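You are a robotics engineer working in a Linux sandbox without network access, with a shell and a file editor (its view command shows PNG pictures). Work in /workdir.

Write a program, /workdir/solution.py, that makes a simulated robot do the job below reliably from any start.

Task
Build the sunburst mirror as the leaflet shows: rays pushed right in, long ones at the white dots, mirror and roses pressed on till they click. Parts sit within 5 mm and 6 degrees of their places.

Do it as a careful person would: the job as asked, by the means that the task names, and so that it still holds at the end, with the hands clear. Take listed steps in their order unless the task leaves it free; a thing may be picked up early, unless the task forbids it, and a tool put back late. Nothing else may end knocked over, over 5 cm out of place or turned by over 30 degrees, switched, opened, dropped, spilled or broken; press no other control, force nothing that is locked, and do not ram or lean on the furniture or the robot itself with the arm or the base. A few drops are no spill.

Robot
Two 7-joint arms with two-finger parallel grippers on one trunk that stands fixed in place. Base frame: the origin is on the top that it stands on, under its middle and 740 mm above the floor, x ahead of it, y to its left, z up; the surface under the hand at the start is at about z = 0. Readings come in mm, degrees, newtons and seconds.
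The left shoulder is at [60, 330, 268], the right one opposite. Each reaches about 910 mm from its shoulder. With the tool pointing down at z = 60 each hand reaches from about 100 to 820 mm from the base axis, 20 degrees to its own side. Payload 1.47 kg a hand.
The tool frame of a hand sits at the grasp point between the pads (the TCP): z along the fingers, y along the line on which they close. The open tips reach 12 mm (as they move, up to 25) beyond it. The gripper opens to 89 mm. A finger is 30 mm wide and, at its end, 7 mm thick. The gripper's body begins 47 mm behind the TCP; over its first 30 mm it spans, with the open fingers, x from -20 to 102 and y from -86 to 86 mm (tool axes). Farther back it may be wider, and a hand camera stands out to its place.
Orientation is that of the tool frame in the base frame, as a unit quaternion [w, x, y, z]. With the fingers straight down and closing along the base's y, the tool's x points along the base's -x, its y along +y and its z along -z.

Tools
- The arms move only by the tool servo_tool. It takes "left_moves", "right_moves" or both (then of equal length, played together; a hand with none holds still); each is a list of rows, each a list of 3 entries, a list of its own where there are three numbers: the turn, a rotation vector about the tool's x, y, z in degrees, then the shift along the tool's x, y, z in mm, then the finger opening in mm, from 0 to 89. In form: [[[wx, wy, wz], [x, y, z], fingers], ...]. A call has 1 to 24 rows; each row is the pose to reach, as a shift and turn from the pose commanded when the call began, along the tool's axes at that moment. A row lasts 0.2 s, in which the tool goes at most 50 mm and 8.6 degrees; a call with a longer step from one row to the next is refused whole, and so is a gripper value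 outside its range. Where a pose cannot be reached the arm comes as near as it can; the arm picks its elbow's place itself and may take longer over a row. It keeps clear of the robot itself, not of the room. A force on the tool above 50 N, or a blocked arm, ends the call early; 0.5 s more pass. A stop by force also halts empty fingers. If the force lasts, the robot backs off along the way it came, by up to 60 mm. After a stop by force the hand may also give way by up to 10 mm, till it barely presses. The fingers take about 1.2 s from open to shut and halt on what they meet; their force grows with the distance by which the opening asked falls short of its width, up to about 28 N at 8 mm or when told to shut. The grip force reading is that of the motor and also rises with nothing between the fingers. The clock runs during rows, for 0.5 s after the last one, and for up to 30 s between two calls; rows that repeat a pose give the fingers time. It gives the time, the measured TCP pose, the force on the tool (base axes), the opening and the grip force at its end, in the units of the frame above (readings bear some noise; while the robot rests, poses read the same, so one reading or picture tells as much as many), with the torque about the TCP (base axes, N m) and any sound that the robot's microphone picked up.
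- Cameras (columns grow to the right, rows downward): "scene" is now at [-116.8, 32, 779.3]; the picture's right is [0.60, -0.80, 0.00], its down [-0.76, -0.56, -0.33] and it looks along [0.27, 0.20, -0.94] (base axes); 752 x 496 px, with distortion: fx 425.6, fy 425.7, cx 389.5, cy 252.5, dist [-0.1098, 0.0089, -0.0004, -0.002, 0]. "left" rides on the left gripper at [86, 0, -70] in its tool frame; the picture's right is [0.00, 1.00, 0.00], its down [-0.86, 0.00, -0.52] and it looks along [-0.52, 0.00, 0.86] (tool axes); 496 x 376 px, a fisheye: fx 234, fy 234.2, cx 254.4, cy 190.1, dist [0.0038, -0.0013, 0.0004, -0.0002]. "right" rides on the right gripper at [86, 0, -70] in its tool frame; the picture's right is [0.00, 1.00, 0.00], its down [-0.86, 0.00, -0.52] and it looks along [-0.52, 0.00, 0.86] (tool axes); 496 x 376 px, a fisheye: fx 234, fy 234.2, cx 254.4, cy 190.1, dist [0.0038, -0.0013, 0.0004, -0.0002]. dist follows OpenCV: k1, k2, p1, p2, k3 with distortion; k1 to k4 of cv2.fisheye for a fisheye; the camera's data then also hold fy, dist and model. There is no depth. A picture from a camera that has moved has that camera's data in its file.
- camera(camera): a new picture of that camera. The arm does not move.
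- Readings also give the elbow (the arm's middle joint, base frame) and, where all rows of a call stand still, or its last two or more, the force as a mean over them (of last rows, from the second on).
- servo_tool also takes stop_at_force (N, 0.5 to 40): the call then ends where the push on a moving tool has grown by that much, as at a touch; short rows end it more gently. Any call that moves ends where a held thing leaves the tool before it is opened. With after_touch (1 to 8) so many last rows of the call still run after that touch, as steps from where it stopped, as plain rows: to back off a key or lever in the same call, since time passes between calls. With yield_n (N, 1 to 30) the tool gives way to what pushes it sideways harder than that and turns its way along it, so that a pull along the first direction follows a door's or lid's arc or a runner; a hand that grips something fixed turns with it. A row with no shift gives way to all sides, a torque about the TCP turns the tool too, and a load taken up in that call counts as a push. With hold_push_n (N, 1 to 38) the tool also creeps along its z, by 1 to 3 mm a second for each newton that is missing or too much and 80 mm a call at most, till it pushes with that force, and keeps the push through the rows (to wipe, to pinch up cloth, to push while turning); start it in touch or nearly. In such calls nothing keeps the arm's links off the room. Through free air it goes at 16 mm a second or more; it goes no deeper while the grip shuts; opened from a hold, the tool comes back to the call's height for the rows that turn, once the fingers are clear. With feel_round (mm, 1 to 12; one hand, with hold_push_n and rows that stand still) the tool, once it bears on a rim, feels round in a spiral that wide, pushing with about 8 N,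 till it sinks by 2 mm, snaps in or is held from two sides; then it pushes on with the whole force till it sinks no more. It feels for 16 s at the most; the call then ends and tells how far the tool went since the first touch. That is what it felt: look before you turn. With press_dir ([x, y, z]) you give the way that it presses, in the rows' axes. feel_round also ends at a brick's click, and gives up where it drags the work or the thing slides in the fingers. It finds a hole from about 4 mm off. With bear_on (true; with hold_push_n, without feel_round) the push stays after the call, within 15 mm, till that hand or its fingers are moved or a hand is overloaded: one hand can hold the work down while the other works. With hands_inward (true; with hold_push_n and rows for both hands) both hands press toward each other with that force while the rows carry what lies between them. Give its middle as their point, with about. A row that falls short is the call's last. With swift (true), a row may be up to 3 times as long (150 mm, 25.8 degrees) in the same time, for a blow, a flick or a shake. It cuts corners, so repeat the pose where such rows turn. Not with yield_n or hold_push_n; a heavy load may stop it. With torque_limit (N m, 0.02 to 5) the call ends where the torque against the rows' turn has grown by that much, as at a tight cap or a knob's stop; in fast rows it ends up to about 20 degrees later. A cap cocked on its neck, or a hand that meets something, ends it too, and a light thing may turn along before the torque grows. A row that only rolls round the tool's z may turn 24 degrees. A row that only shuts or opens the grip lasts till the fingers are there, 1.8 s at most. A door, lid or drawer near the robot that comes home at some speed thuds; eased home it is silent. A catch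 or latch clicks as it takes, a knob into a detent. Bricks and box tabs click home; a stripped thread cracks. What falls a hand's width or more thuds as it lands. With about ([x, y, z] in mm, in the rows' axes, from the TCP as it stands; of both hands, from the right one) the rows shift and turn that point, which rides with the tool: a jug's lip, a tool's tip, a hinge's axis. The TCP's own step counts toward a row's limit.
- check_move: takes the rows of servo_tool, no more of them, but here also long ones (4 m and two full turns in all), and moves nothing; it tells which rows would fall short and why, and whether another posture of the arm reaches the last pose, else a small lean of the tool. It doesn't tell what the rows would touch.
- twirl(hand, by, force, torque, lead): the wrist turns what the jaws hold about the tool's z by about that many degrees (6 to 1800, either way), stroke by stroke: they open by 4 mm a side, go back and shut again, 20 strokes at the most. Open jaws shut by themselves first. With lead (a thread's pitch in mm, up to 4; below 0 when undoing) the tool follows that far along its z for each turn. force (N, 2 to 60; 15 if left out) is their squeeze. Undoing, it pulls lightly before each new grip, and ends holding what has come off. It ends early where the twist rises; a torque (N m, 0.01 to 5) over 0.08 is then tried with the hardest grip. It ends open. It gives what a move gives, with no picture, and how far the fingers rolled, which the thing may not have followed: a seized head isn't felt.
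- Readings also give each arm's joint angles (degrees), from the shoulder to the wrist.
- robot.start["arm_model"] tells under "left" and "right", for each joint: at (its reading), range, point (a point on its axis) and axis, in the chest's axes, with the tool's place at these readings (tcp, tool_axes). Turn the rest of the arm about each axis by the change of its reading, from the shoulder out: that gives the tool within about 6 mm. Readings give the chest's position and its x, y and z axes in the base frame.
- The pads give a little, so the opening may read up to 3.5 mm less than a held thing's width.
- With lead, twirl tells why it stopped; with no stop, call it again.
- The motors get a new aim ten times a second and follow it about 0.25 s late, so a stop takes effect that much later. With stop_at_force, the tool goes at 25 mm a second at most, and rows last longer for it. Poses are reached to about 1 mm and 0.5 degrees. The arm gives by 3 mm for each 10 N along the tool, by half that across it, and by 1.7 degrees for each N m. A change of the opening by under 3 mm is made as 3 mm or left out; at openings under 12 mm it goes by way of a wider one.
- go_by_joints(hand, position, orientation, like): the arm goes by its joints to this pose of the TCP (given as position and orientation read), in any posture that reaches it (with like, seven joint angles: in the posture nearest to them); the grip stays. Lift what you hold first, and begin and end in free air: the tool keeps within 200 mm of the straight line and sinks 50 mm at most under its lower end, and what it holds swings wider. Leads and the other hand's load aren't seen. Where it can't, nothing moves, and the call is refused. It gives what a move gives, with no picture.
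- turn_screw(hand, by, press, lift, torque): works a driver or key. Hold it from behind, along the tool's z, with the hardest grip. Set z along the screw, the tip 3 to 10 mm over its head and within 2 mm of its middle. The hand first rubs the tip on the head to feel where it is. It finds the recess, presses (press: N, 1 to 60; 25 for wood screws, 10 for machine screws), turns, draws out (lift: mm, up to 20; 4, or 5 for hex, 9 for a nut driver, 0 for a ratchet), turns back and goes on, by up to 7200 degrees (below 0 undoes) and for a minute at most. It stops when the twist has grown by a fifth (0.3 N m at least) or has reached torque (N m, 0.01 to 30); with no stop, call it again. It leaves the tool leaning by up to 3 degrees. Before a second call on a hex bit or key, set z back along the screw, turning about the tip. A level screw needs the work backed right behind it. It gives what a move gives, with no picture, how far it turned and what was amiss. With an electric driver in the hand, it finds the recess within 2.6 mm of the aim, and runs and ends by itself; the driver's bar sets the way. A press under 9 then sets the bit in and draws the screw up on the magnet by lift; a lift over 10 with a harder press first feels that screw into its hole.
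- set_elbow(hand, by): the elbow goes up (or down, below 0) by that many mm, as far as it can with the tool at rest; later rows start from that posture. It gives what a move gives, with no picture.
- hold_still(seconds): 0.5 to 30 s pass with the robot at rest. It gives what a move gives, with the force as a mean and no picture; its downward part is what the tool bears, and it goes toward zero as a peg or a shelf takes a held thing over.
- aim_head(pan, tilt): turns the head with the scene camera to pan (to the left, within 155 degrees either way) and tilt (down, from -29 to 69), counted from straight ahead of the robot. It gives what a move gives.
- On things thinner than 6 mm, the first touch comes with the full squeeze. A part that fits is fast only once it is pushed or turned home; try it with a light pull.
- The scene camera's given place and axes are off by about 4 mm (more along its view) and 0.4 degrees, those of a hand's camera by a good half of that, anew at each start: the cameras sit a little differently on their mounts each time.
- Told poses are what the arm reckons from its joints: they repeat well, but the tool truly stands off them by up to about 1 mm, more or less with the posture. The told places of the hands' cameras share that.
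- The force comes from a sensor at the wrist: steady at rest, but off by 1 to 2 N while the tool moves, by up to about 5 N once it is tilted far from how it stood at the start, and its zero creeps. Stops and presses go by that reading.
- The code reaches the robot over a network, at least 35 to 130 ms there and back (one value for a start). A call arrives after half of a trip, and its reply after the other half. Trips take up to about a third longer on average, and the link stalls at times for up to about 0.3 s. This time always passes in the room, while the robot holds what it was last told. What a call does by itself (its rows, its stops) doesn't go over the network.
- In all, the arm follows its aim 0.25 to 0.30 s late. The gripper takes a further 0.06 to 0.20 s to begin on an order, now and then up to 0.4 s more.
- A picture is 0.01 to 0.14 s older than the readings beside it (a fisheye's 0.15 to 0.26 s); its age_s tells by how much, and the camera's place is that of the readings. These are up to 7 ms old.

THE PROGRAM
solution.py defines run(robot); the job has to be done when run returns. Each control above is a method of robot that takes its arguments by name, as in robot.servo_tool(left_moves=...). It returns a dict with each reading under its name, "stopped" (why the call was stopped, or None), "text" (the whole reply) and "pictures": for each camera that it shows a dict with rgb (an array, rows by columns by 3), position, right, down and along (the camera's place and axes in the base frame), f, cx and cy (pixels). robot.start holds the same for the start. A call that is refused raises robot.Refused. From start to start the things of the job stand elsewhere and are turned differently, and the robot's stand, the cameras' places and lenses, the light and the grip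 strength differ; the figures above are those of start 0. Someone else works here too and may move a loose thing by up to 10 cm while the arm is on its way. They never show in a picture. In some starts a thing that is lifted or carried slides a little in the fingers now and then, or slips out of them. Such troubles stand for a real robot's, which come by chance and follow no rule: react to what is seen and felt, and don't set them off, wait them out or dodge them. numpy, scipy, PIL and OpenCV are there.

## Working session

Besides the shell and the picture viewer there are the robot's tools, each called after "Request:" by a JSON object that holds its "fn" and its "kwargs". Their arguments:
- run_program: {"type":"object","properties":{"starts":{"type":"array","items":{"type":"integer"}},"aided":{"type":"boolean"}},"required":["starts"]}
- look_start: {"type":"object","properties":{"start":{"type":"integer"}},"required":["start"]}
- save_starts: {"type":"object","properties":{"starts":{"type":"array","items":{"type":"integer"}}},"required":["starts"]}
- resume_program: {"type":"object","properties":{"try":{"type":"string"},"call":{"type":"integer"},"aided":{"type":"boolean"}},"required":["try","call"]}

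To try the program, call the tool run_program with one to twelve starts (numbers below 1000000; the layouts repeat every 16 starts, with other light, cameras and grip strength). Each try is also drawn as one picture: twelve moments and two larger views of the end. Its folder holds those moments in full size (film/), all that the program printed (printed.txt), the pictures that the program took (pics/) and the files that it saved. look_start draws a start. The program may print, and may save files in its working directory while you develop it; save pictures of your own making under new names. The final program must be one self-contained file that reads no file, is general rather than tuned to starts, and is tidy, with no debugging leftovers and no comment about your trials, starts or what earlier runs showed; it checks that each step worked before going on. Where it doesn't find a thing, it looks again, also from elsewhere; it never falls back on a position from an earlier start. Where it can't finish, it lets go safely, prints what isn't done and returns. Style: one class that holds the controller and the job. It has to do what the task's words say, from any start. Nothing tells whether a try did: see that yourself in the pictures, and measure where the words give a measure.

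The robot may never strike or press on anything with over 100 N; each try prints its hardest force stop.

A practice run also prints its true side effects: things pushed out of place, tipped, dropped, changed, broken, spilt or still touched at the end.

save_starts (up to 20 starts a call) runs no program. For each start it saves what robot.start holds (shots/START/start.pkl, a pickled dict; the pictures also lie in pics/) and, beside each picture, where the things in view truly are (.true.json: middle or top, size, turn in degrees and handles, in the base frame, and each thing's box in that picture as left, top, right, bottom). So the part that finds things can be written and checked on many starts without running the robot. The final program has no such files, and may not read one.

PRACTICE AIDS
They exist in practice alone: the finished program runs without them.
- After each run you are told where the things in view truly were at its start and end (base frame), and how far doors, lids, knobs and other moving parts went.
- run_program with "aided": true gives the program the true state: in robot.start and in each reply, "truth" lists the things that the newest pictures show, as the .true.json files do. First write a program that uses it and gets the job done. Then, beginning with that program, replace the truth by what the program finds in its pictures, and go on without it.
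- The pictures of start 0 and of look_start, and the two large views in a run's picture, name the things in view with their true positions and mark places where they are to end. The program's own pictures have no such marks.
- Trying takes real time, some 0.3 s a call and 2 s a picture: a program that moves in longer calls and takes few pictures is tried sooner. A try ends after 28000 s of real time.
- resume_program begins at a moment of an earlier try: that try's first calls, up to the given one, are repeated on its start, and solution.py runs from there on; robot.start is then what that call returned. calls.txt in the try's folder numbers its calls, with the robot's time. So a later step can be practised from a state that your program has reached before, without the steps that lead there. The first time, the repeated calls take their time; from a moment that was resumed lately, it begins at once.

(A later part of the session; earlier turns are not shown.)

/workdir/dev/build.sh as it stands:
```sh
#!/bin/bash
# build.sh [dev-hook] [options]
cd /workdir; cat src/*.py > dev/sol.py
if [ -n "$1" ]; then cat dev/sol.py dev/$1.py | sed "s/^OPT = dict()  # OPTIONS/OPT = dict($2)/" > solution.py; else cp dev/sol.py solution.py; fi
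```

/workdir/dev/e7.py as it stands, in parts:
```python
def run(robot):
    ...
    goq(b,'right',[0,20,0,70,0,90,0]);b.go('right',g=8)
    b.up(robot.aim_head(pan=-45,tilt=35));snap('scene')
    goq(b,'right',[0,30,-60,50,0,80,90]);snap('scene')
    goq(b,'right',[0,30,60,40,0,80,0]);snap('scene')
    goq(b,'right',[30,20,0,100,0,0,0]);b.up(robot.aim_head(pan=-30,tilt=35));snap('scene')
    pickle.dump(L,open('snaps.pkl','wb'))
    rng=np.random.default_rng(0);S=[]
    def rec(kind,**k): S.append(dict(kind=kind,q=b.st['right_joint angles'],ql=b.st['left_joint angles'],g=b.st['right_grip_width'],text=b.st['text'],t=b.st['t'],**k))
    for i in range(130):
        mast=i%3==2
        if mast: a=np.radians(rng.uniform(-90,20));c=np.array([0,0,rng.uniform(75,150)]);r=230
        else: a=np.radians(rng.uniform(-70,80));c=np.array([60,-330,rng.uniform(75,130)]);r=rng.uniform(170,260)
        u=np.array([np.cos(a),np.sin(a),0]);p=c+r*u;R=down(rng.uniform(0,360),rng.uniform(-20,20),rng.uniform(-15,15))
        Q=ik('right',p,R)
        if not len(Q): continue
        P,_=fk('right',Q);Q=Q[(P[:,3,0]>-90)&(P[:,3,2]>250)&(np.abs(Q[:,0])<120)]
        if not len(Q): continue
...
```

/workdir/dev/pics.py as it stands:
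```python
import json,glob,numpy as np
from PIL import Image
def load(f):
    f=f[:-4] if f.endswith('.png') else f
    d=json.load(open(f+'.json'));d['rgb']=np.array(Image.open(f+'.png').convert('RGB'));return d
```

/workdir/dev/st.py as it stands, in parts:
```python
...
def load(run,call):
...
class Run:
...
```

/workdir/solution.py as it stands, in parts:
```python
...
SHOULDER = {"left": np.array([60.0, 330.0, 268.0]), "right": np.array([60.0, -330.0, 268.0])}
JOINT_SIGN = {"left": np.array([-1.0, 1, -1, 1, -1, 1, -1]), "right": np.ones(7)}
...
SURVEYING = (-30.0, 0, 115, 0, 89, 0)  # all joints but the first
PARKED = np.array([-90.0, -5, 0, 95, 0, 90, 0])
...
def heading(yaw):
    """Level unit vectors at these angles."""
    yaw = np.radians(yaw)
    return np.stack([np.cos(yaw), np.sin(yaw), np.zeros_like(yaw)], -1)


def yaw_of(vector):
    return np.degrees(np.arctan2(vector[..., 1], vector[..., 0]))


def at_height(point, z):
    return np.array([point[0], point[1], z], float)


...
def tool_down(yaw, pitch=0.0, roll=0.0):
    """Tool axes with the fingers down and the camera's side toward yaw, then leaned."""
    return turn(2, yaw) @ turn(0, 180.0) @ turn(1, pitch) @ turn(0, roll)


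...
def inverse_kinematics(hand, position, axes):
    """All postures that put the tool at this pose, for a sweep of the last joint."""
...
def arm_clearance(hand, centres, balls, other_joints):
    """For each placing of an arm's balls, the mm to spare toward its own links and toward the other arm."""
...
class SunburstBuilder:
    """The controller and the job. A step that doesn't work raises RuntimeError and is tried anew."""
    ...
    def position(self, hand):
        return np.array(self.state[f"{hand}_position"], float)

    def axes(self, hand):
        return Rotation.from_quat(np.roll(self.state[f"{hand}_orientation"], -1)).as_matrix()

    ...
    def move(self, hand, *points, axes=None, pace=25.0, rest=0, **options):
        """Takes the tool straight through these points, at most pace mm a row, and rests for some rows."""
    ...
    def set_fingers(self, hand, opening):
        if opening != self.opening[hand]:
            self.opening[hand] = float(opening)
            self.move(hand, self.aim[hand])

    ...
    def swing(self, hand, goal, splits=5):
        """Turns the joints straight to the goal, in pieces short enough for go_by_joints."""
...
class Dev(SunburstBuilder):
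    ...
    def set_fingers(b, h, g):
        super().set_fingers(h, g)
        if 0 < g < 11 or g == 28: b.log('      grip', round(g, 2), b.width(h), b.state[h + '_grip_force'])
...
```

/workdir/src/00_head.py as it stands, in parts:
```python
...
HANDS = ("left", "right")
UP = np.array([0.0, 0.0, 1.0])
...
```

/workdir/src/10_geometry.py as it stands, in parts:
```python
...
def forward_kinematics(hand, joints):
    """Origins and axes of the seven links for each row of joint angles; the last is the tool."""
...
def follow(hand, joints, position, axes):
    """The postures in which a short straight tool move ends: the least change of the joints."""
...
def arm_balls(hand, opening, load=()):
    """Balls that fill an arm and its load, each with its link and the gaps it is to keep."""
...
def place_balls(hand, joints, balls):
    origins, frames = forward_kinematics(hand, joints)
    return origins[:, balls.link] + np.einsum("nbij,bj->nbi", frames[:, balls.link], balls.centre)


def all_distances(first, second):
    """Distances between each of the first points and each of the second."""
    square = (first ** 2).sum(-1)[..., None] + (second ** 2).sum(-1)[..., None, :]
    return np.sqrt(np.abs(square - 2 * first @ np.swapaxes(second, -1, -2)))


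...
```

```bash
cd /workdir; grep -a -l check_move runs/*/calls.txt | head; grep -a -h -A6 -i "check" runs/00*/printed.txt | head -30; cat > /tmp/a2.py <<'E'
import sys;sys.path.insert(0,'/workdir/dev')
from st import *
np.set_printoptions(precision=0,suppress=True,linewidth=200)
def pairs(h,q,w):
    b=arm_balls(h,w);c=place_balls(h,q,b)[0];D=all_distances(c,c)-b.radius[:,None]-b.radius
    return ' '.join(f"{i}{j}:{D[np.ix_(b.link==i,b.link==j)].min():.0f}" for i,j in ((0,3),(0,4),(0,5),(0,6),(1,4),(1,5),(1,6),(2,6),(3,6)))
for d in sorted(glob.glob('/workdir/runs/02[123]_*')):
    try: a=pickle.load(open(d+'/replies.pkl','rb'))
    except Exception: continue
    prev=None
    for n,name,o in a:
        if 'left_joint angles' not in o: continue
        if prev and name=='servo_tool':
            for h in HANDS:
                q0=np.array(prev[h+'_joint angles']);q1=np.array(o[h+'_joint angles'])
                if np.abs(q1-q0).max()<3: continue
                P,F=forward_kinematics(h,np.array([q0,q1]));q=q0[None]
                for s in np.linspace(0,1,6)[1:]: q=follow(h,q,P[0,-1]+s*(P[1,-1]-P[0,-1]),F[1,-1])
                if np.abs(q[0]-q1).max()>6 and n>5: print(d[-11:],n,h[0],P[1,-1],q[0],q1-q[0],pairs(h,q[0],o[h+'_grip_width']))
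        prev=o
E
dev/py /tmp/a2.py | cut -c1-200
```

```text
runs/002_start3/calls.txt
/021_start1 708 r [210 -83 84] [127 -57 -73 159 -62 65 -188] [17 -59 -0 -3 -24 55 13] 03:152 04:154 05:143 06:178 14:120 15:180 16:262 26:346 36:205
/021_start1 752 r [-142 -686 61] [-88 7 -31 141 7 33 -71] [-6 -0 6 0 -2 -0 1] 03:210 04:213 05:245 06:306 14:159 15:244 16:360 26:400 36:216
/021_start3 842 r [229 -356 27] [68 -5 -71 160 167 -23 -111] [7 -4 -3 1 -9 -1 13] 03:149 04:138 05:81 06:65 14:112 15:121 16:197 26:304 36:180
/021_start5 110 r [206 -794 61] [61 -26 -132 123 -29 43 -137] [-6 -4 7 -1 -7 3 4] 03:232 04:278 05:321 06:337 14:190 15:291 16:380 26:401 36:215
/021_start5 849 r [225 -107 110] [110 -15 -52 146 -197 -32 3] [-48 7 38 -1 22 1 -27] 03:194 04:194 05:148 06:111 14:148 15:159 16:217 26:298 36:168
/021_start7 521 r [-114 -698 31] [-110 10 -5 142 1 27 -92] [-7 -0 7 -0 -3 0 2] 03:206 04:210 05:240 06:301 14:157 15:242 16:356 26:402 36:215
022_start16 207 l [195 672 53] [-3 -1 -69 153 30 26 -98] [8 -1 -8 0 -2 -1 2] 03:172 04:154 05:185 06:257 14:131 15:207 16:331 26:391 36:215
022_start18 162 l [487 388 55] [176 -30 -206 139 -4 22 -188] [-138 44 161 -3 22 13 13] 03:204 04:207 05:237 06:241 14:154 15:224 16:297 26:407 36:214
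022_start18 168 l [497 392 31] [31 20 -38 134 23 33 -179] [-7 -2 7 0 -5 -1 4] 03:225 04:238 05:277 06:289 14:170 15:265 16:362 26:405 36:216
022_start18 514 l [480 371 61] [58 18 -62 137 27 37 -180] [-8 -4 8 0 -7 -2 5] 03:222 04:222 05:260 06:270 14:165 15:254 16:341 26:394 36:216
022_start18 515 l [478 371 30] [45 20 -48 138 28 32 -181] [-11 -3 10 1 -8 -2 6] 03:220 04:218 05:257 06:269 14:164 15:252 16:352 26:403 36:216
022_start19 605 r [230 -360 28] [70 -6 -73 160 165 -23 71] [5 -3 -2 1 -8 -1 11] 03:149 04:138 05:83 06:65 14:113 15:122 16:199 26:304 36:180
022_start21 381 r [100 -727 31] [-78 9 -6 144 2 27 -110] [-7 -0 6 0 -2 -0 2] 03:202 04:205 05:233 06:294 14:154 15:237 16:351 26:400 36:215
022_start31 575 r [27 -600 36] [-7 -4 -84 153 159 -13 21] [-2 -1 4 1 -8 -0 11] 03:171 04:162 05:118 06:99 14:131 15:151 16:246 26:329 36:191
022_start31 578 r [27 -585 106] [-48 -21 -38 154 151 -31 30] [8 -3 -5 1 -7 -2 9] 03:168 04:150 05:117 06:84 14:128 15:140 16:190 26:298 36:170
022_start31 735 r [213 -224 29] [137 -5 -98 156 168 -23 80] [-6 -6 11 1 -14 -2 18] 03:160 04:153 05:98 06:80 14:122 15:131 16:212 26:305 36:179
023_start16 400 l [255 611 53] [-36 -4 -20 155 -2 29 -21] [7 -0 -7 -0 -1 0 1] 03:165 04:163 05:179 06:231 14:128 15:204 16:302 26:388 36:216
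023_start17 496 r [9 -690 54] [-77 -0 -21 151 0 29 33] [-7 0 7 -0 0 0 -0] 03:179 04:179 05:200 06:256 14:138 15:216 16:318 26:392 36:216
023_start17 857 r [-21 -431 58] [-34 -44 -82 160 -44 87 -157] [4 -25 -5 -2 -10 18 13] 03:146 04:146 05:138 06:48 14:114 15:178 16:161 26:267 36:174
023_start17 903 l [-125 -57 31] [132 17 -6 134 -42 41 131] [8 0 -8 0 3 -1 -2] 03:225 04:244 05:270 06:313 14:175 15:260 16:376 26:402 36:215
023_start18 167 l [478 410 56] [112 -17 -124 137 -24 35 -141] [-7 -4 7 -1 -7 2 5] 03:222 04:230 05:258 06:275 14:168 15:252 16:351 26:402 36:216
023_start19 342 l [480 335 57] [127 -13 -128 139 -18 34 -138] [-13 -6 13 -1 -11 3 8] 03:218 04:225 05:253 06:275 14:165 15:249 16:353 26:401 36:216
023_start19 721 r [230 -358 26] [78 -9 -78 160 157 -24 -99] [2 -3 1 1 -6 -1 8] 03:147 04:129 05:84 06:67 14:110 15:123 16:201 26:305 36:179
023_start20 240 l [-207 759 53] [-141 23 20 120 -13 38 -139] [7 -1 -8 0 5 -0 -3] 03:234 04:276 05:322 06:364 14:193 15:286 16:365 26:403 36:216
023_start20 446 l [58 664 61] [-85 -6 -5 156 -1 30 62] [6 -0 -6 -0 -1 0 1] 03:160 04:157 05:172 06:232 14:123 15:195 16:280 26:386 36:216
023_start23 734 r [-118 -656 109] [-110 -8 -9 147 -2 41 -76] [-7 0 7 0 1 -0 -1] 03:191 04:194 05:218 06:266 14:147 15:228 16:306 26:388 36:215
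023_start25 524 r [182 -468 38] [35 -9 -77 157 161 -26 64] [3 -4 -0 1 -8 -1 10] 03:157 04:146 05:95 06:61 14:119 15:128 16:196 26:300 36:175
023_start25 699 l [478 293 58] [79 30 -73 136 44 44 -187] [-16 -15 16 2 -22 -8 16] 03:224 04:210 05:263 06:270 14:165 15:255 16:338 26:386 36:215
023_start25 704 l [487 295 33] [53 20 -46 136 27 33 -175] [-6 -2 6 0 -5 -1 3] 03:224 04:226 05:265 06:281 14:166 15:257 16:357 26:405 36:216
023_start29 600 l [381 104 54] [146 -12 -113 144 -21 33 -156] [-5 -4 5 -0 -6 2 5] 03:200 04:205 05:226 06:236 14:155 15:232 16:330 26:397 36:216
023_start30 405 l [148 501 37] [29 -9 -84 156 159 -27 64] [1 -4 2 1 -9 -1 11] 03:161 04:150 05:103 06:64 14:123 15:132 16:203 26:302 36:175
```

View /workdir/runs/023_start19/film.png

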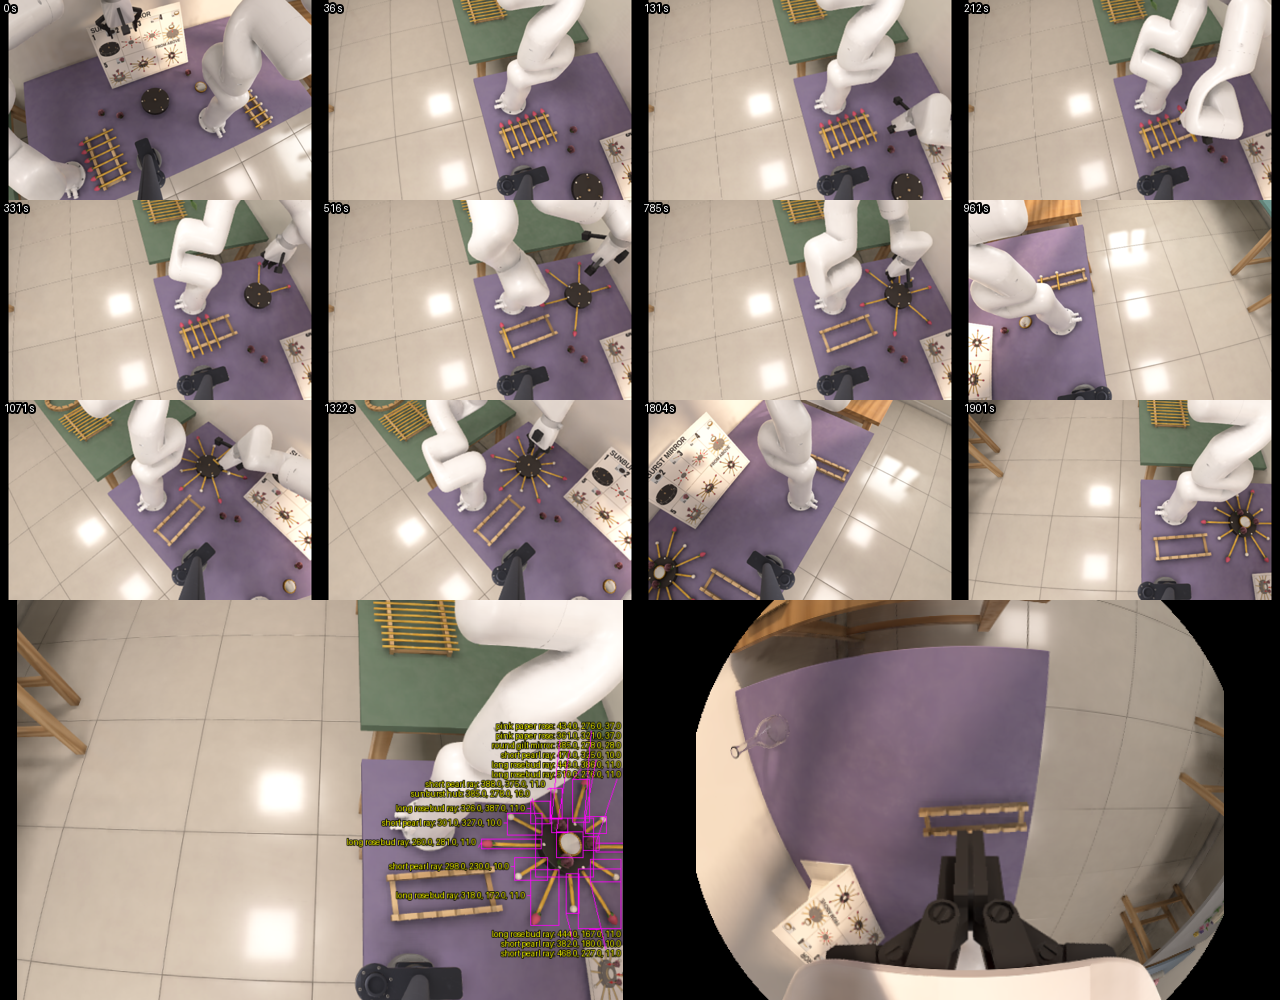

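```bash
cd /workdir; cat > /tmp/a3.py <<'E'
import sys;sys.path.insert(0,'/workdir/dev')
from st import *
np.set_printoptions(precision=0,suppress=True,linewidth=200)
rows=[]
for d in sorted(glob.glob('/workdir/runs/0*')):
    try: a=pickle.load(open(d+'/replies.pkl','rb'))
    except Exception: continue
    for n,name,o in a:
        if 'left_joint angles' in o and name!='camera':
            for h in HANDS:
                q=np.array(o[h+'_joint angles'])
                if q[3]>150: rows.append((d[-11:],n,name,h,q,o[h+'_grip_width']))
def pairs(h,q,w):
    b=arm_balls(h,w);c=place_balls(h,q,b)[0];D=all_distances(c,c)-b.radius[:,None]-b.radius
    return {f"{i}{j}":D[np.ix_(b.link==i,b.link==j)].min() for i,j in ((0,3),(0,4),(0,5),(0,6),(1,4),(1,5),(1,6))},b.centre[b.link==6][D[np.ix_(b.link==0,b.link==6)].min(0).argmin()]
P=[pairs(r[3],r[4],r[5]) for r in rows]
def show(idx):
    seen=set()
    for i in idx:
        r=rows[i]
        if (r[0],r[1]//20) in seen: continue
        seen.add((r[0],r[1]//20));print(*r,{k:round(v) for k,v in P[i][0].items()},P[i][1])
        if len(seen)>=9: break
show(np.argsort([-r[4][3] for r in rows]));print();show(np.argsort([p[0]['06'] for p in P]))
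print()
for run,n,h in (('023_start17',856,'right'),('023_start16',590,'left'),('023_start16',591,'left'),('023_start16',759,'left')):
    o=Run(run).R[n];q=np.array(o[h+'_joint angles'])[None];p,F=forward_kinematics(h,q);print(run,n,q,*pairs(h,q,48))
    g=p[0,-1]+20*F[0,-1,:,2]-12*UP
    for _ in range(3): q=follow(h,q,g,F[0,-1])
    print('   ->',q,{k:round(v) for k,v in pairs(h,q,48)[0].items()})
E
dev/py /tmp/a3.py | sed 's/np.float64//g' | cut -c1-230; grep -a -i -B1 -A8 check runs/002_start3/printed.txt | head -30
```

```text
023_start29 310 servo_tool left [74 -69 -76 177 -77 85 -8] 8.1 {'03': 91, '04': 80, '05': 48, '06': 71, '14': 67, '15': 129, '16': 201} [0 28 -72]
023_start29 736 servo_tool left [90 -88 -83 175 -76 102 29] 8.1 {'03': 95, '04': 86, '05': 55, '06': 54, '14': 71, '15': 132, '16': 184} [-42 0 -92]
023_start29 332 servo_tool left [82 -59 -74 174 -72 76 -4] 8.1 {'03': 101, '04': 93, '05': 64, '06': 86, '14': 76, '15': 137, '16': 215} [0 28 -72]
/017_start2 53 go_by_joints right [-133 100 -124 173 57 104 -99] 88.8 {'03': 102, '04': 38, '05': 76, '06': 68, '14': 68, '15': 144, '16': 151} [0 -70 -54]
016_start11 42 go_by_joints right [56 -103 -56 173 -58 106 4] 88.9 {'03': 102, '04': 94, '05': 68, '06': 67, '14': 76, '15': 139, '16': 156} [0 -70 -54]
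021_start11 36 go_by_joints right [52 -100 -56 173 -56 104 3] 88.9 {'03': 102, '04': 94, '05': 68, '06': 67, '14': 76, '15': 139, '16': 157} [0 -70 -54]
/018_start2 54 go_by_joints right [-133 100 -124 173 57 104 -99] 88.8 {'03': 102, '04': 38, '05': 76, '06': 68, '14': 68, '15': 144, '16': 151} [0 -70 -54]
017_start11 36 go_by_joints right [53 -100 -56 173 -57 104 3] 88.9 {'03': 103, '04': 94, '05': 69, '06': 68, '14': 77, '15': 140, '16': 159} [0 -70 -54]
022_start25 237 servo_tool right [110 -75 -77 173 -76 76 -98] 10.1 {'03': 104, '04': 98, '05': 68, '06': 81, '14': 79, '15': 139, '16': 195} [88 0 -76]

023_start16 262 servo_tool left [-20 -96 -86 170 -75 106 -126] 25.5 {'03': 115, '04': 112, '05': 85, '06': 27, '14': 88, '15': 148, '16': 159} [88 0 -76]
022_start16 256 servo_tool left [35 93 -95 170 73 103 126] 26.4 {'03': 115, '04': 45, '05': 94, '06': 27, '14': 71, '15': 154, '16': 160} [88 0 -76]
023_start25 62 go_by_joints right [46 0 -33 151 -4 95 159] 88.7 {'03': 179, '04': 180, '05': 167, '06': 28, '14': 138, '15': 216, '16': 137} [0 40 -4]
/021_start7 783 go_by_joints right [-135 -52 -41 158 148 -73 129] 58.0 {'03': 156, '04': 131, '05': 83, '06': 29, '14': 117, '15': 113, '16': 113} [0 -55 -54]
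023_start29 381 go_by_joints right [68 61 -86 163 28 87 19] 8.1 {'03': 138, '04': 112, '05': 117, '06': 29, '14': 102, '15': 177, '16': 159} [0 0 8]
022_start21 62 go_by_joints right [-40 -103 -38 172 -39 110 -85] 88.8 {'03': 108, '04': 99, '05': 70, '06': 30, '14': 81, '15': 146, '16': 89} [88 0 -76]
023_start26 120 go_by_joints right [-126 -45 -35 163 151 -61 -16] 10.1 {'03': 138, '04': 111, '05': 55, '06': 31, '14': 102, '15': 107, '16': 123} [0 28 -72]
023_start17 958 servo_tool right [-23 80 -83 157 56 100 121] 32.0 {'03': 157, '04': 111, '05': 145, '06': 33, '14': 115, '15': 191, '16': 161} [88 0 -76]
/021_start9 270 go_by_joints left [-33 -57 -42 160 148 -73 -158] 8.0 {'03': 146, '04': 118, '05': 71, '06': 33, '14': 109, '15': 105, '16': 93} [-42 0 -92]

023_start17 856 [[-32 -44 -83 160 -44 87 -157]] {'03': (146.7128958344045), '04': (147.10616509885205), '05': (138.97144609285738), '06': (47.39468712621752), '14': (115.00112986043845), '15': (178.53203818976158), '16': (160.6877
 -> [[-30 -42 -90 163 -49 82 -156]] {'03': 139, '04': 138, '05': 126, '06': 37, '14': 108, '15': 171, '16': 164}
023_start16 590 [[89 67 -93 158 54 104 143]] {'03': (154.19959749792704), '04': (109.20334703943203), '05': (143.0803509209801), '06': (46.37994254580862), '14': (114.39820464124136), '15': (188.6192580747325), '16': (138.98378153
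 -> [[90 67 -87 160 60 101 143]] {'03': 146, '04': 95, '05': 131, '06': 36, '14': 104, '15': 181, '16': 151}
023_start16 591 [[90 67 -92 159 55 104 144]] {'03': (150.79954124152346), '04': (103.82222222965447), '05': (137.90507292444275), '06': (43.06964912438244), '14': (110.7477530743767), '15': (185.51013896279852), '16': (139.8496909
 -> [[90 67 -86 161 61 101 144]] {'03': 144, '04': 90, '05': 126, '06': 32, '14': 101, '15': 179, '16': 153}
023_start16 759 [[117 -86 -89 158 -60 120 -138]] {'03': (153.52002863011126), '04': (155.62212954061243), '05': (133.04849297106097), '06': (41.69776136659314), '14': (121.65180480332418), '15': (182.06099360140655), '16': (111.91
 -> [[114 -86 -95 161 -67 119 -140]] {'03': 146, '04': 147, '05': 121, '06': 31, '14': 115, '15': 174, '16': 123}
```

```bash
cd /workdir; dev/build.sh; cat >> solution.py <<'E'


import pickle
np.set_printoptions(precision=1, suppress=True, linewidth=220)
def run(robot):
    b = SunburstBuilder(robot); h = 'right'; f = open('log.txt', 'w')
    for hand in HANDS:
        az = yaw_of(b.position(hand) - SHOULDER[hand]) * JOINT_SIGN[hand][0]
        b.move(hand, at_height(b.position(hand), 400), pace=40); b.swing(hand, np.array([az, *SURVEYING])); b.swing(hand, PARKED)
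    b.set_fingers(h, 48)
    b.swing(h, np.array([-74.2, -5.9, -26.1, 122.5, -2.9, 62.8, -120])); b.swing(h, np.array([-30.4, -43.9, -78.1, 154.6, -38.7, 92.1, -157.3]))
    def chk(poses, w=48):
        p0, A = b.position(h), b.axes(h)
        rows = [[Rotation.from_matrix(A.T @ a).as_rotvec(degrees=True).tolist(), ((p - p0) @ A).tolist(), w] for p, a in poses]
        return robot.check_move(right_moves=rows)
    A = b.axes(h); p = np.array([-17.6, -432.4, 57.2])
    for d in (0, 10, 20, 30):
        o = chk([(p, A), (p + d * A[:, 2], A), (p + d * A[:, 2] - d / 2 * UP, A)]); print(d, {k: v for k, v in o.items() if k != 'pictures'} if d == 0 else o['text'])
    b.swing(h, np.array([-74.2, -5.9, -26.1, 122.5, -2.9, 62.8, -120]))
    rnd = np.random.default_rng(0); out = []
    for i in range(150):
        az = rnd.uniform(-130, 60); z = rnd.choice([28, 28, 60, 100]); w = rnd.choice([10, 26, 48, 72]); a = tool_down(rnd.uniform(0, 360), rnd.choice([0, 14, 28, 42, -14, -28, -42, 28, 42]))
        at = lambda r: at_height(SHOULDER[h] + r * heading(az), z)
        def mine(r):
            q = inverse_kinematics(h, at(r), a); bl = arm_balls(h, w)
            return arm_clearance(h, place_balls(h, q, bl), bl, PARKED).max() if len(q) else -99
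        r = next((r for r in range(70, 200, 2) if mine(r) > -14), None)
        if r is None or mine(r) > -9: continue
        for r in range(r, r + 60, 5):
            t = chk([(at(r), a)], float(w))['text']; out.append((i, az, z, w, a, r, mine(r), t)); print(i, r, round(mine(r)), t, file=f, flush=True)
            if 'no posture' not in t.lower() and 'no other' not in t.lower() and 'lean' not in t: break
    pickle.dump(out, open('out.pkl', 'wb'))
E
```

```text
(no output)
```

Request:
{"fn": "run_program", "kwargs": {"starts": [17], "aided": true}}

```text
start 17: the program ran to its end; ended at 50 s after 137 calls; force stops 0; side effects: none; picture: runs/024_start17/film.png
truly, at the start (base frame, mm): sunburst hub middle [228.0, -376.0, 16.0], turned 30.0 degrees; long rosebud ray middle [297.0, -581.0, 18.0], turned -80.0 degrees; long rosebud ray middle [258.0, -588.0, 18.0], turned -80.0 degrees; long rosebud ray middle [218.0, -595.0, 18.0], turned -80.0 degrees; long rosebud ray middle [179.0, -602.0, 18.0], turned -80.0 degrees; long rosebud ray middle [140.0, -609.0, 18.0], turned -80.0 degrees; long rosebud ray middle [100.0, -616.0, 18.0], turned -80.0 degrees; short pearl ray middle [304.0, 106.0, 18.0], turned 115.0 degrees; short pearl ray middle [268.0, 89.0, 18.0], turned 115.0 degrees; short pearl ray middle [232.0, 72.0, 18.0], turned 115.0 degrees; short pearl ray middle [196.0, 55.0, 18.0], turned 115.0 degrees; short pearl ray middle [160.0, 38.0, 18.0], turned 115.0 degrees; short pearl ray middle [124.0, 21.0, 18.0], turned 115.0 degrees; round gilt mirror middle [89.0, -169.0, 6.0], turned -143.0 degrees; pink paper rose middle [-17.0, -418.0, 15.0], turned -33.0 degrees; pink paper rose middle [19.0, -527.0, 15.0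], turned -3.0 degrees
truly, at the end (base frame, mm): sunburst hub middle [228.0, -376.0, 16.0], turned 30.0 degrees; long rosebud ray middle [297.0, -581.0, 18.0], turned -80.0 degrees; long rosebud ray middle [258.0, -588.0, 18.0], turned -80.0 degrees; long rosebud ray middle [218.0, -595.0, 18.0], turned -80.0 degrees; long rosebud ray middle [179.0, -602.0, 18.0], turned -80.0 degrees; long rosebud ray middle [140.0, -609.0, 18.0], turned -80.0 degrees; long rosebud ray middle [100.0, -616.0, 18.0], turned -80.0 degrees; short pearl ray middle [304.0, 106.0, 18.0], turned 115.0 degrees; short pearl ray middle [268.0, 89.0, 18.0], turned 115.0 degrees; short pearl ray middle [232.0, 72.0, 18.0], turned 115.0 degrees; short pearl ray middle [196.0, 55.0, 18.0], turned 115.0 degrees; short pearl ray middle [160.0, 38.0, 18.0], turned 115.0 degrees; short pearl ray middle [124.0, 21.0, 18.0], turned 115.0 degrees; round gilt mirror middle [89.0, -169.0, 6.0], turned -143.0 degrees; pink paper rose middle [-17.0, -418.0, 15.0], turned -33.0 degrees; pink paper rose middle [19.0, -527.0, 15.0], turned -3.0 degrees
[{'name': 'sunburst hub', 'centre': [228.0, -376.0, 16.0], 'size': [132.0, 132.0, 33.0], 'yaw': 30.0, 'tilt': 0, 'foot_top_z': [0.0, 33.0]}, {'name': 'long rosebud ray', 'centre': [297.0, -581.0, 18.0], 'size': [161.0, 20.0, 20.0], 'yaw': -80.0, 'tilt': 0, 'foot_top_z': [8.0, 28.0]}, {'name': 'long rosebud ray', 'centre': [258.0, -588.0, 18.0], 'size': [161.0, 20.0, 20.0], 'yaw': -80.0, 'tilt': 0, 'foot_top_z': [8.0, 28.0]}, {'name': 'long rosebud ray', 'centre': [218.0, -595.0, 18.0], 'size': [161.0, 20.0, 20.0], 'yaw': -80.0, 'tilt': 0, 'foot_top_z': [8.0, 28.0]}, {'name': 'long rosebud ray', 'centre': [179.0, -602.0, 18.0], 'size': [161.0, 20.0, 20.0], 'yaw':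 -80.0, 'tilt': 0, 'foot_top_z': [8.0, 28.0]}, {'name': 'long rosebud ray', 'centre': [140.0, -609.0, 18.0], 'size': [161.0, 20.0, 20.0], 'yaw': -80.0, 'tilt': 0, 'foot_top_z': [8.0, 28.0]}, {'name': 'long rosebud ray', 'centre': [100.0, -616.0, 18.0], 'size': [161.0, 20.0, 20.0], 'yaw': -80.0, 'tilt': 0, 'foot_top_z': [8.0, 28.0]}, {'name': 'short pearl ray', 'centre': [304.0, 106.0, 18.0], 'size': [106.0, 16.0, 16.0], 'yaw': 115.0, 'tilt': 0, 'foot_top_z': [10.0, 26.0]}, {'name': 'short pearl ray', 'centre': [268.0, 89.0, 18.0], 'size': [106.0, 16.0, 16.0], 'yaw': 115.0, 'tilt': 0, 'foot_top_z': [10.0, 26.0]}, {'name': 'short pearl ray', 'centre': [232.0, 72.0, 18.0], 'size': [106.0, 16.0, 16.0], 'yaw': 115.0, 'tilt': 0, 'foot_top_z': [10.0, 26.0]}, {'name': 'short pearl ray', 'centre': [196.0, 55.0, 18.0], 'size': [106.0, 16.0, 16.0], 'yaw': 115.0, 'tilt': 0, 'foot_top_z': [10.0, 26.0]}, {'name': 'short pearl ray', 'centre': [160.0, 38.0, 18.0], 'size': [106.0, 16.0, 16.0], 'yaw': 115.0, 'tilt': 0, 'foot_top_z': [10.0, 26.0]}, {'name': 'short pearl ray', 'centre': [124.0, 21.0, 18.0], 'size': [106.0, 16.0, 16.0], 'yaw': 115.0, 'tilt': 0, 'foot_top_z': [10.0, 26.0]}, {'name': 'round gilt mirror', 'centre': [89.0, -169.0, 6.0], 'size': [58.0, 58.0, 11.0], 'yaw': -143.0, 'tilt': 0, 'foot_top_z': [0.0, 11.0]}, {'name': 'pink paper rose', 'centre': [-17.0, -418.0, 15.0], 'size': [33.0, 33.0, 29.0], 'yaw': -33.0, 'tilt': 0, 'foot_top_z': [0.0, 29.0]}, {'name': 'pink paper rose', 'centre': [19.0, -527.0, 15.0], 'size': [33.0, 33.0, 29.0], 'yaw': -3.0, 'tilt': 0, 'foot_top_z': [0.0, 29.0]}]}
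10 every row is in reach
20 every row is in reach
30 right hand would fall short: row 2 (row 2: the arm would meet the robot's body; short by 9.0 mm and 0.0 degrees; another posture of the arm reaches the last pose)
```

```bash
cd /workdir; sed 's/right hand would fall short: row 1 (row 1://; s/[0-9.]* mm and [0-9.]* degrees//' runs/024_start17/log.txt | cut -d' ' -f4- | sed 's/[-0-9.]\+/N/g' | sort | uniq -c | sort -rn | head -20; cat > /tmp/a4.py <<'E'
import sys;sys.path.insert(0,'/workdir/dev')
from st import *
np.set_printoptions(precision=0,suppress=True,linewidth=200)
out=pickle.load(open('/workdir/runs/024_start17/out.pkl','rb'));h='right'
for i in sorted({o[0] for o in out}):
    oo=[o for o in out if o[0]==i];_,az,z,w,a,r,m,t=oo[-1]
    p=at_height(SHOULDER[h]+r*heading(az),z);q=inverse_kinematics(h,p,a);b=arm_balls(h,w);C=place_balls(h,q,b);k=arm_clearance(h,C,b,PARKED).argmax();c=C[k]
    D=(all_distances(c,c)-b.radius[:,None]-b.radius-b.own_gap)[np.ix_(b.link==0,b.link>=4)];u,v=np.unravel_index(D.argmin(),D.shape)
    print(i,len(oo),round(m),w,'pitch',round(np.degrees(np.arcsin(a[2,0]))),b.link[b.link>=4][v],b.centre[b.link>=4][v],round(c[b.link==0][u,2]),'ok' if 'every' in t else 'other' if 'another' in t else t[50:120])
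E
dev/py /tmp/a4.py | sort -k8,10 | head -70
```

```text
     39  the arm would meet the robot's body; short by ; no clear posture reaches the last pose from here)
     28  the arm would meet the robot's body; short by ; no clear posture reaches the last pose from here; it does with the tool turned by [N, N, N] degrees about the base axes)
     26  joint N, N at its end (N is at the shoulder); short by ; no clear posture reaches the last pose from here; it does with the tool turned by [N, N, N] degrees about the base axes)
     18  joint N, N at its end (N is at the shoulder); short by ; no clear posture reaches the last pose from here)
      5  joint N at its end (N is at the shoulder); short by ; no clear posture reaches the last pose from here; it does with the tool turned by [N, N, N] degrees about the base axes)
      3  joint N at its end (N is at the shoulder); short by ; no clear posture reaches the last pose from here)
      2 every row is in reach
      1  the arm would meet the robot's body; short by ; another posture of the arm reaches the last pose)
0 1 -13 26 pitch 0 6 [-42 0 -92] 143 would meet the robot's body; short by 134.0 mm and 1.0 degrees; no cl
10 1 -14 26 pitch 0 6 [-42 0 -92] 101 , 4 at its end (1 is at the shoulder); short by 69.0 mm and 10.0 degre
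134 1 -13 10 pitch -28 6 [-42 0 -92] 143 would meet the robot's body; short by 194.0 mm and 10.0 degrees; no c
135 1 -13 26 pitch 0 6 [-42 0 -92] 143 , 4 at its end (1 is at the shoulder); short by 39.0 mm and 11.0 degre
23 1 -13 26 pitch -14 6 [-42 0 -92] 185 would meet the robot's body; short by 39.0 mm and 9.0 degrees; no cle
31 1 -14 10 pitch -28 6 [-42 0 -92] 143 would meet the robot's body; short by 177.0 mm and 10.0 degrees; no c
59 1 -12 48 pitch -14 6 [-42 0 -92] 185 would meet the robot's body; short by 12.0 mm and 4.0 degrees; no cle
78 1 -14 72 pitch 0 6 [-42 0 -92] 101 , 4 at its end (1 is at the shoulder); short by 169.0 mm and 8.0 degre
40 1 -13 48 pitch 42 5 [-76 0 -5] 226 at its end (1 is at the shoulder); short by 202.0 mm and 36.0 degrees
102 1 -12 26 pitch 28 5 [-76 0 32] 226 would meet the robot's body; short by 222.0 mm and 26.0 degrees; no c
104 1 -13 10 pitch 42 5 [-76 0 32] 226 at its end (1 is at the shoulder); short by 140.0 mm and 74.0 degrees
106 1 -11 10 pitch 42 5 [-76 0 32] 268 , 4 at its end (1 is at the shoulder); short by 142.0 mm and 45.0 degr
148 1 -9 10 pitch -14 5 [-76 0 32] 268 , 4 at its end (1 is at the shoulder); short by 126.0 mm and 25.0 degr
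57 1 -11 72 pitch 14 5 [-76 0 32] 268 , 4 at its end (1 is at the shoulder); short by 96.0 mm and 35.0 degre
85 1 -13 26 pitch 28 5 [-76 0 32] 268 , 4 at its end (1 is at the shoulder); short by 188.0 mm and 23.0 degr
108 1 -13 26 pitch 28 5 [-76 0 70] 268 , 4 at its end (1 is at the shoulder); short by 62.0 mm and 4.0 degree
110 1 -13 26 pitch -42 5 [-76 0 70] 226 at its end (1 is at the shoulder); short by 304.0 mm and 80.0 degrees
120 1 -13 10 pitch 14 5 [-76 0 70] 268 , 4 at its end (1 is at the shoulder); short by 120.0 mm and 27.0 degr
49 1 -13 10 pitch 14 5 [-76 0 70] 268 , 4 at its end (1 is at the shoulder); short by 51.0 mm and 9.0 degree
55 1 -13 48 pitch 42 5 [-76 0 70] 185 at its end (1 is at the shoulder); short by 155.0 mm and 80.0 degrees
58 1 -12 48 pitch 28 5 [-76 0 70] 226 , 4 at its end (1 is at the shoulder); short by 129.0 mm and 59.0 degr
79 1 -13 26 pitch 42 5 [-76 0 70] 226 , 4 at its end (1 is at the shoulder); short by 59.0 mm and 7.0 degree
97 1 -14 10 pitch -42 6 [0 -1 8] 60 would meet the robot's body; short by 42.0 mm and 12.0 degrees; no cl
98 1 -13 48 pitch -28 6 [0 -20 7] 60 would meet the robot's body; short by 152.0 mm and 9.0 degrees; no cl
107 1 -13 26 pitch 0 6 [0 -28 -72] 143 would meet the robot's body; short by 213.0 mm and 44.0 degrees; no c
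136 1 -13 26 pitch 14 6 [0 -28 -72] 185 would meet the robot's body; short by 209.0 mm and 33.0 degrees; no c
143 1 -13 26 pitch 42 6 [0 -28 -72] 101 would meet the robot's body; short by 204.0 mm and 30.0 degrees; no c
25 1 -13 10 pitch -42 6 [0 -28 -72] 143 would meet the robot's body; short by 41.0 mm and 7.0 degrees; no cle
29 1 -13 10 pitch 42 6 [0 -28 -72] 101 would meet the robot's body; short by 168.0 mm and 26.0 degrees; no c
41 1 -12 10 pitch 42 6 [0 -28 -72] 101 would meet the robot's body; short by 51.0 mm and 5.0 degrees; no cle
45 1 -13 26 pitch 0 6 [0 -28 -72] 101 would meet the robot's body; short by 274.0 mm and 56.0 degrees; no c
60 1 -12 26 pitch -42 6 [0 -28 -72] 101 , 4 at its end (1 is at the shoulder); short by 45.0 mm and 5.0 degree
61 1 -12 26 pitch 42 6 [0 -28 -72] 101 would meet the robot's body; short by 24.0 mm and 5.0 degrees; no cle
63 1 -12 48 pitch 0 6 [0 -28 -72] 185 , 4 at its end (1 is at the shoulder); short by 27.0 mm and 0.0 degree
7 1 -13 26 pitch 42 6 [0 -28 -72] 101 would meet the robot's body; short by 80.0 mm and 10.0 degrees; no cl
71 1 -13 10 pitch 42 6 [0 -28 -72] 101 would meet the robot's body; short by 185.0 mm and 35.0 degrees; no c
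81 1 -14 10 pitch -42 6 [0 -31 -54] 60 at its end (1 is at the shoulder); short by 299.0 mm and 52.0 degrees
119 1 -13 26 pitch -28 6 [0 -39 -54] 143 would meet the robot's body; short by 279.0 mm and 57.0 degrees; no c
5 1 -13 26 pitch 42 6 [0 -39 -54] 101 would meet the robot's body; short by 26.0 mm and 3.0 degrees; no cle
13 1 -13 48 pitch -28 6 [0 -50 -54] 143 , 4 at its end (1 is at the shoulder); short by 24.0 mm and 2.0 degree
44 1 -12 48 pitch 28 6 [0 -50 -54] 143 would meet the robot's body; short by 63.0 mm and 9.0 degrees; no cle
48 1 -14 48 pitch -28 6 [0 -50 -54] 60 , 4 at its end (1 is at the shoulder); short by 299.0 mm and 56.0 degr
51 1 -12 48 pitch 28 6 [0 -50 -54] 143 would meet the robot's body; short by 128.0 mm and 18.0 degrees; no c
84 1 -14 48 pitch 28 6 [0 -50 -54] 60 would meet the robot's body; short by 28.0 mm and 2.0 degrees; no cle
95 1 -13 48 pitch 14 6 [0 -50 -54] 101 would meet the robot's body; short by 76.0 mm and 13.0 degrees; no cl
96 1 -13 48 pitch 28 6 [0 -50 -54] 60 would meet the robot's body; short by 167.0 mm and 19.0 degrees; no c
103 1 -12 72 pitch -14 6 [0 -62 -54] 143 , 4 at its end (1 is at the shoulder); short by 105.0 mm and 17.0 degr
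105 1 -13 72 pitch 0 6 [0 -62 -54] 101 would meet the robot's body; short by 310.0 mm and 74.0 degrees; no c
14 1 -12 72 pitch 28 6 [0 -62 -54] 60 would meet the robot's body; short by 192.0 mm and 24.0 degrees; no c
16 1 -14 72 pitch -42 6 [0 -62 -54] 143 , 4 at its end (1 is at the shoulder); short by 146.0 mm and 27.0 degr
17 1 -12 72 pitch 14 6 [0 -62 -54] 60 at its end (1 is at the shoulder); short by 49.0 mm and 2.0 degrees; 
22 1 -14 72 pitch 28 6 [0 -62 -54] 101 would meet the robot's body; short by 279.0 mm and 71.0 degrees; no c
35 1 -13 72 pitch 28 6 [0 -62 -54] 143 would meet the robot's body; short by 42.0 mm and 7.0 degrees; no cle
56 1 -13 72 pitch -14 6 [0 -62 -54] 101 , 4 at its end (1 is at the shoulder); short by 49.0 mm and 4.0 degree
68 1 -13 72 pitch 28 6 [0 -62 -54] 101 would meet the robot's body; short by 21.0 mm and 3.0 degrees; no cle
72 1 -13 72 pitch 0 6 [0 -62 -54] 101 would meet the robot's body; short by 305.0 mm and 79.0 degrees; no c
74 1 -13 72 pitch -28 6 [0 -62 -54] 143 , 4 at its end (1 is at the shoulder); short by 248.0 mm and 45.0 degr
30 1 -14 26 pitch -42 6 [0 -9 8] 60 would meet the robot's body; short by 86.0 mm and 11.0 degrees; no cl
46 1 -13 26 pitch -42 6 [0 -9 8] 18 would meet the robot's body; short by 78.0 mm and 9.0 degrees; no cle
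117 1 -12 48 pitch -42 6 [0 20 7] 60 would meet the robot's body; short by 228.0 mm and 21.0 degrees; no c
125 1 -13 48 pitch -42 6 [0 20 7] 18 would meet the robot's body; short by 25.0 mm and 8.0 degrees; no cle
138 1 -12 48 pitch -28 6 [0 20 7] 60 would meet the robot's body; short by 30.0 mm and 10.0 degrees; no cl
50 1 -13 48 pitch -28 6 [0 20 7] 18 would meet the robot's body; short by 192.0 mm and 16.0 degrees; no c
9 1 -13 48 pitch -42 6 [0 20 7] 18 , 7 at its end (1 is at the shoulder); short by 191.0 mm and 79.0 degr
109 1 -12 10 pitch 14 6 [0 28 -72] 101 , 4 at its end (1 is at the shoulder); short by 260.0 mm and 34.0 degr
123 1 -13 48 pitch -42 6 [0 28 -72] 101 would meet the robot's body; short by 75.0 mm and 26.0 degrees; no cl
133 1 -13 26 pitch 14 6 [0 28 -72] 143 , 7 at its end (1 is at the shoulder); short by 68.0 mm and 29.0 degre
142 1 -12 26 pitch -14 6 [0 28 -72] 101 would meet the robot's body; short by 254.0 mm and 34.0 degrees; no c
149 1 -13 26 pitch 0 6 [0 28 -72] 143 , 7 at its end (1 is at the shoulder); short by 74.0 mm and 27.0 degre
21 1 -13 10 pitch 42 6 [0 28 -72] 143 , 4 at its end (1 is at the shoulder); short by 215.0 mm and 78.0 degr
```

```bash
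cd /workdir; python3 - <<'E'
s=open('solution.py').read()
a=s.index("    A = b.axes(h); p = np.array([-17.6");b=s.index("    b.swing(h, np.array([-74.2, -5.9, -26.1, 122.5, -2.9, 62.8, -120]))\n    rnd")
s=s[:a]+s[b:]
s=s.replace("if 'no posture' not in t.lower() and 'no other' not in t.lower() and 'lean' not in t: break","if 'no clear' not in t: break").replace("range(150)","range(130)").replace("range(r, r + 60, 5)","range(r, r + 44, 4)")
open('solution.py','w').write(s)
E
```

```text
(no output)
```

Request:
{"fn": "run_program", "kwargs": {"starts": [17], "aided": true}}

```text
start 17: the program ran to its end; ended at 133 s after 693 calls; force stops 0; side effects: none; picture: runs/025_start17/film.png
truly, at the start (base frame, mm): sunburst hub middle [228.0, -376.0, 16.0], turned 30.0 degrees; long rosebud ray middle [297.0, -581.0, 18.0], turned -80.0 degrees; long rosebud ray middle [258.0, -588.0, 18.0], turned -80.0 degrees; long rosebud ray middle [218.0, -595.0, 18.0], turned -80.0 degrees; long rosebud ray middle [179.0, -602.0, 18.0], turned -80.0 degrees; long rosebud ray middle [140.0, -609.0, 18.0], turned -80.0 degrees; long rosebud ray middle [100.0, -616.0, 18.0], turned -80.0 degrees; short pearl ray middle [304.0, 106.0, 18.0], turned 115.0 degrees; short pearl ray middle [268.0, 89.0, 18.0], turned 115.0 degrees; short pearl ray middle [232.0, 72.0, 18.0], turned 115.0 degrees; short pearl ray middle [196.0, 55.0, 18.0], turned 115.0 degrees; short pearl ray middle [160.0, 38.0, 18.0], turned 115.0 degrees; short pearl ray middle [124.0, 21.0, 18.0], turned 115.0 degrees; round gilt mirror middle [89.0, -169.0, 6.0], turned -143.0 degrees; pink paper rose middle [-17.0, -418.0, 15.0], turned -33.0 degrees; pink paper rose middle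 [19.0, -527.0, 15.0], turned -3.0 degrees
truly, at the end (base frame, mm): sunburst hub middle [228.0, -376.0, 16.0], turned 30.0 degrees; long rosebud ray middle [297.0, -581.0, 18.0], turned -80.0 degrees; long rosebud ray middle [258.0, -588.0, 18.0], turned -80.0 degrees; long rosebud ray middle [218.0, -595.0, 18.0], turned -80.0 degrees; long rosebud ray middle [179.0, -602.0, 18.0], turned -80.0 degrees; long rosebud ray middle [140.0, -609.0, 18.0], turned -80.0 degrees; long rosebud ray middle [100.0, -616.0, 18.0], turned -80.0 degrees; short pearl ray middle [304.0, 106.0, 18.0], turned 115.0 degrees; short pearl ray middle [268.0, 89.0, 18.0], turned 115.0 degrees; short pearl ray middle [232.0, 72.0, 18.0], turned 115.0 degrees; short pearl ray middle [196.0, 55.0, 18.0], turned 115.0 degrees; short pearl ray middle [160.0, 38.0, 18.0], turned 115.0 degrees; short pearl ray middle [124.0, 21.0, 18.0], turned 115.0 degrees; round gilt mirror middle [89.0, -169.0, 6.0], turned -143.0 degrees; pink paper rose middle [-17.0, -418.0, 15.0], turned -33.0 degrees; pink paper rose middle [19.0, -527.0, 15.0], turned -3.0 degrees
```

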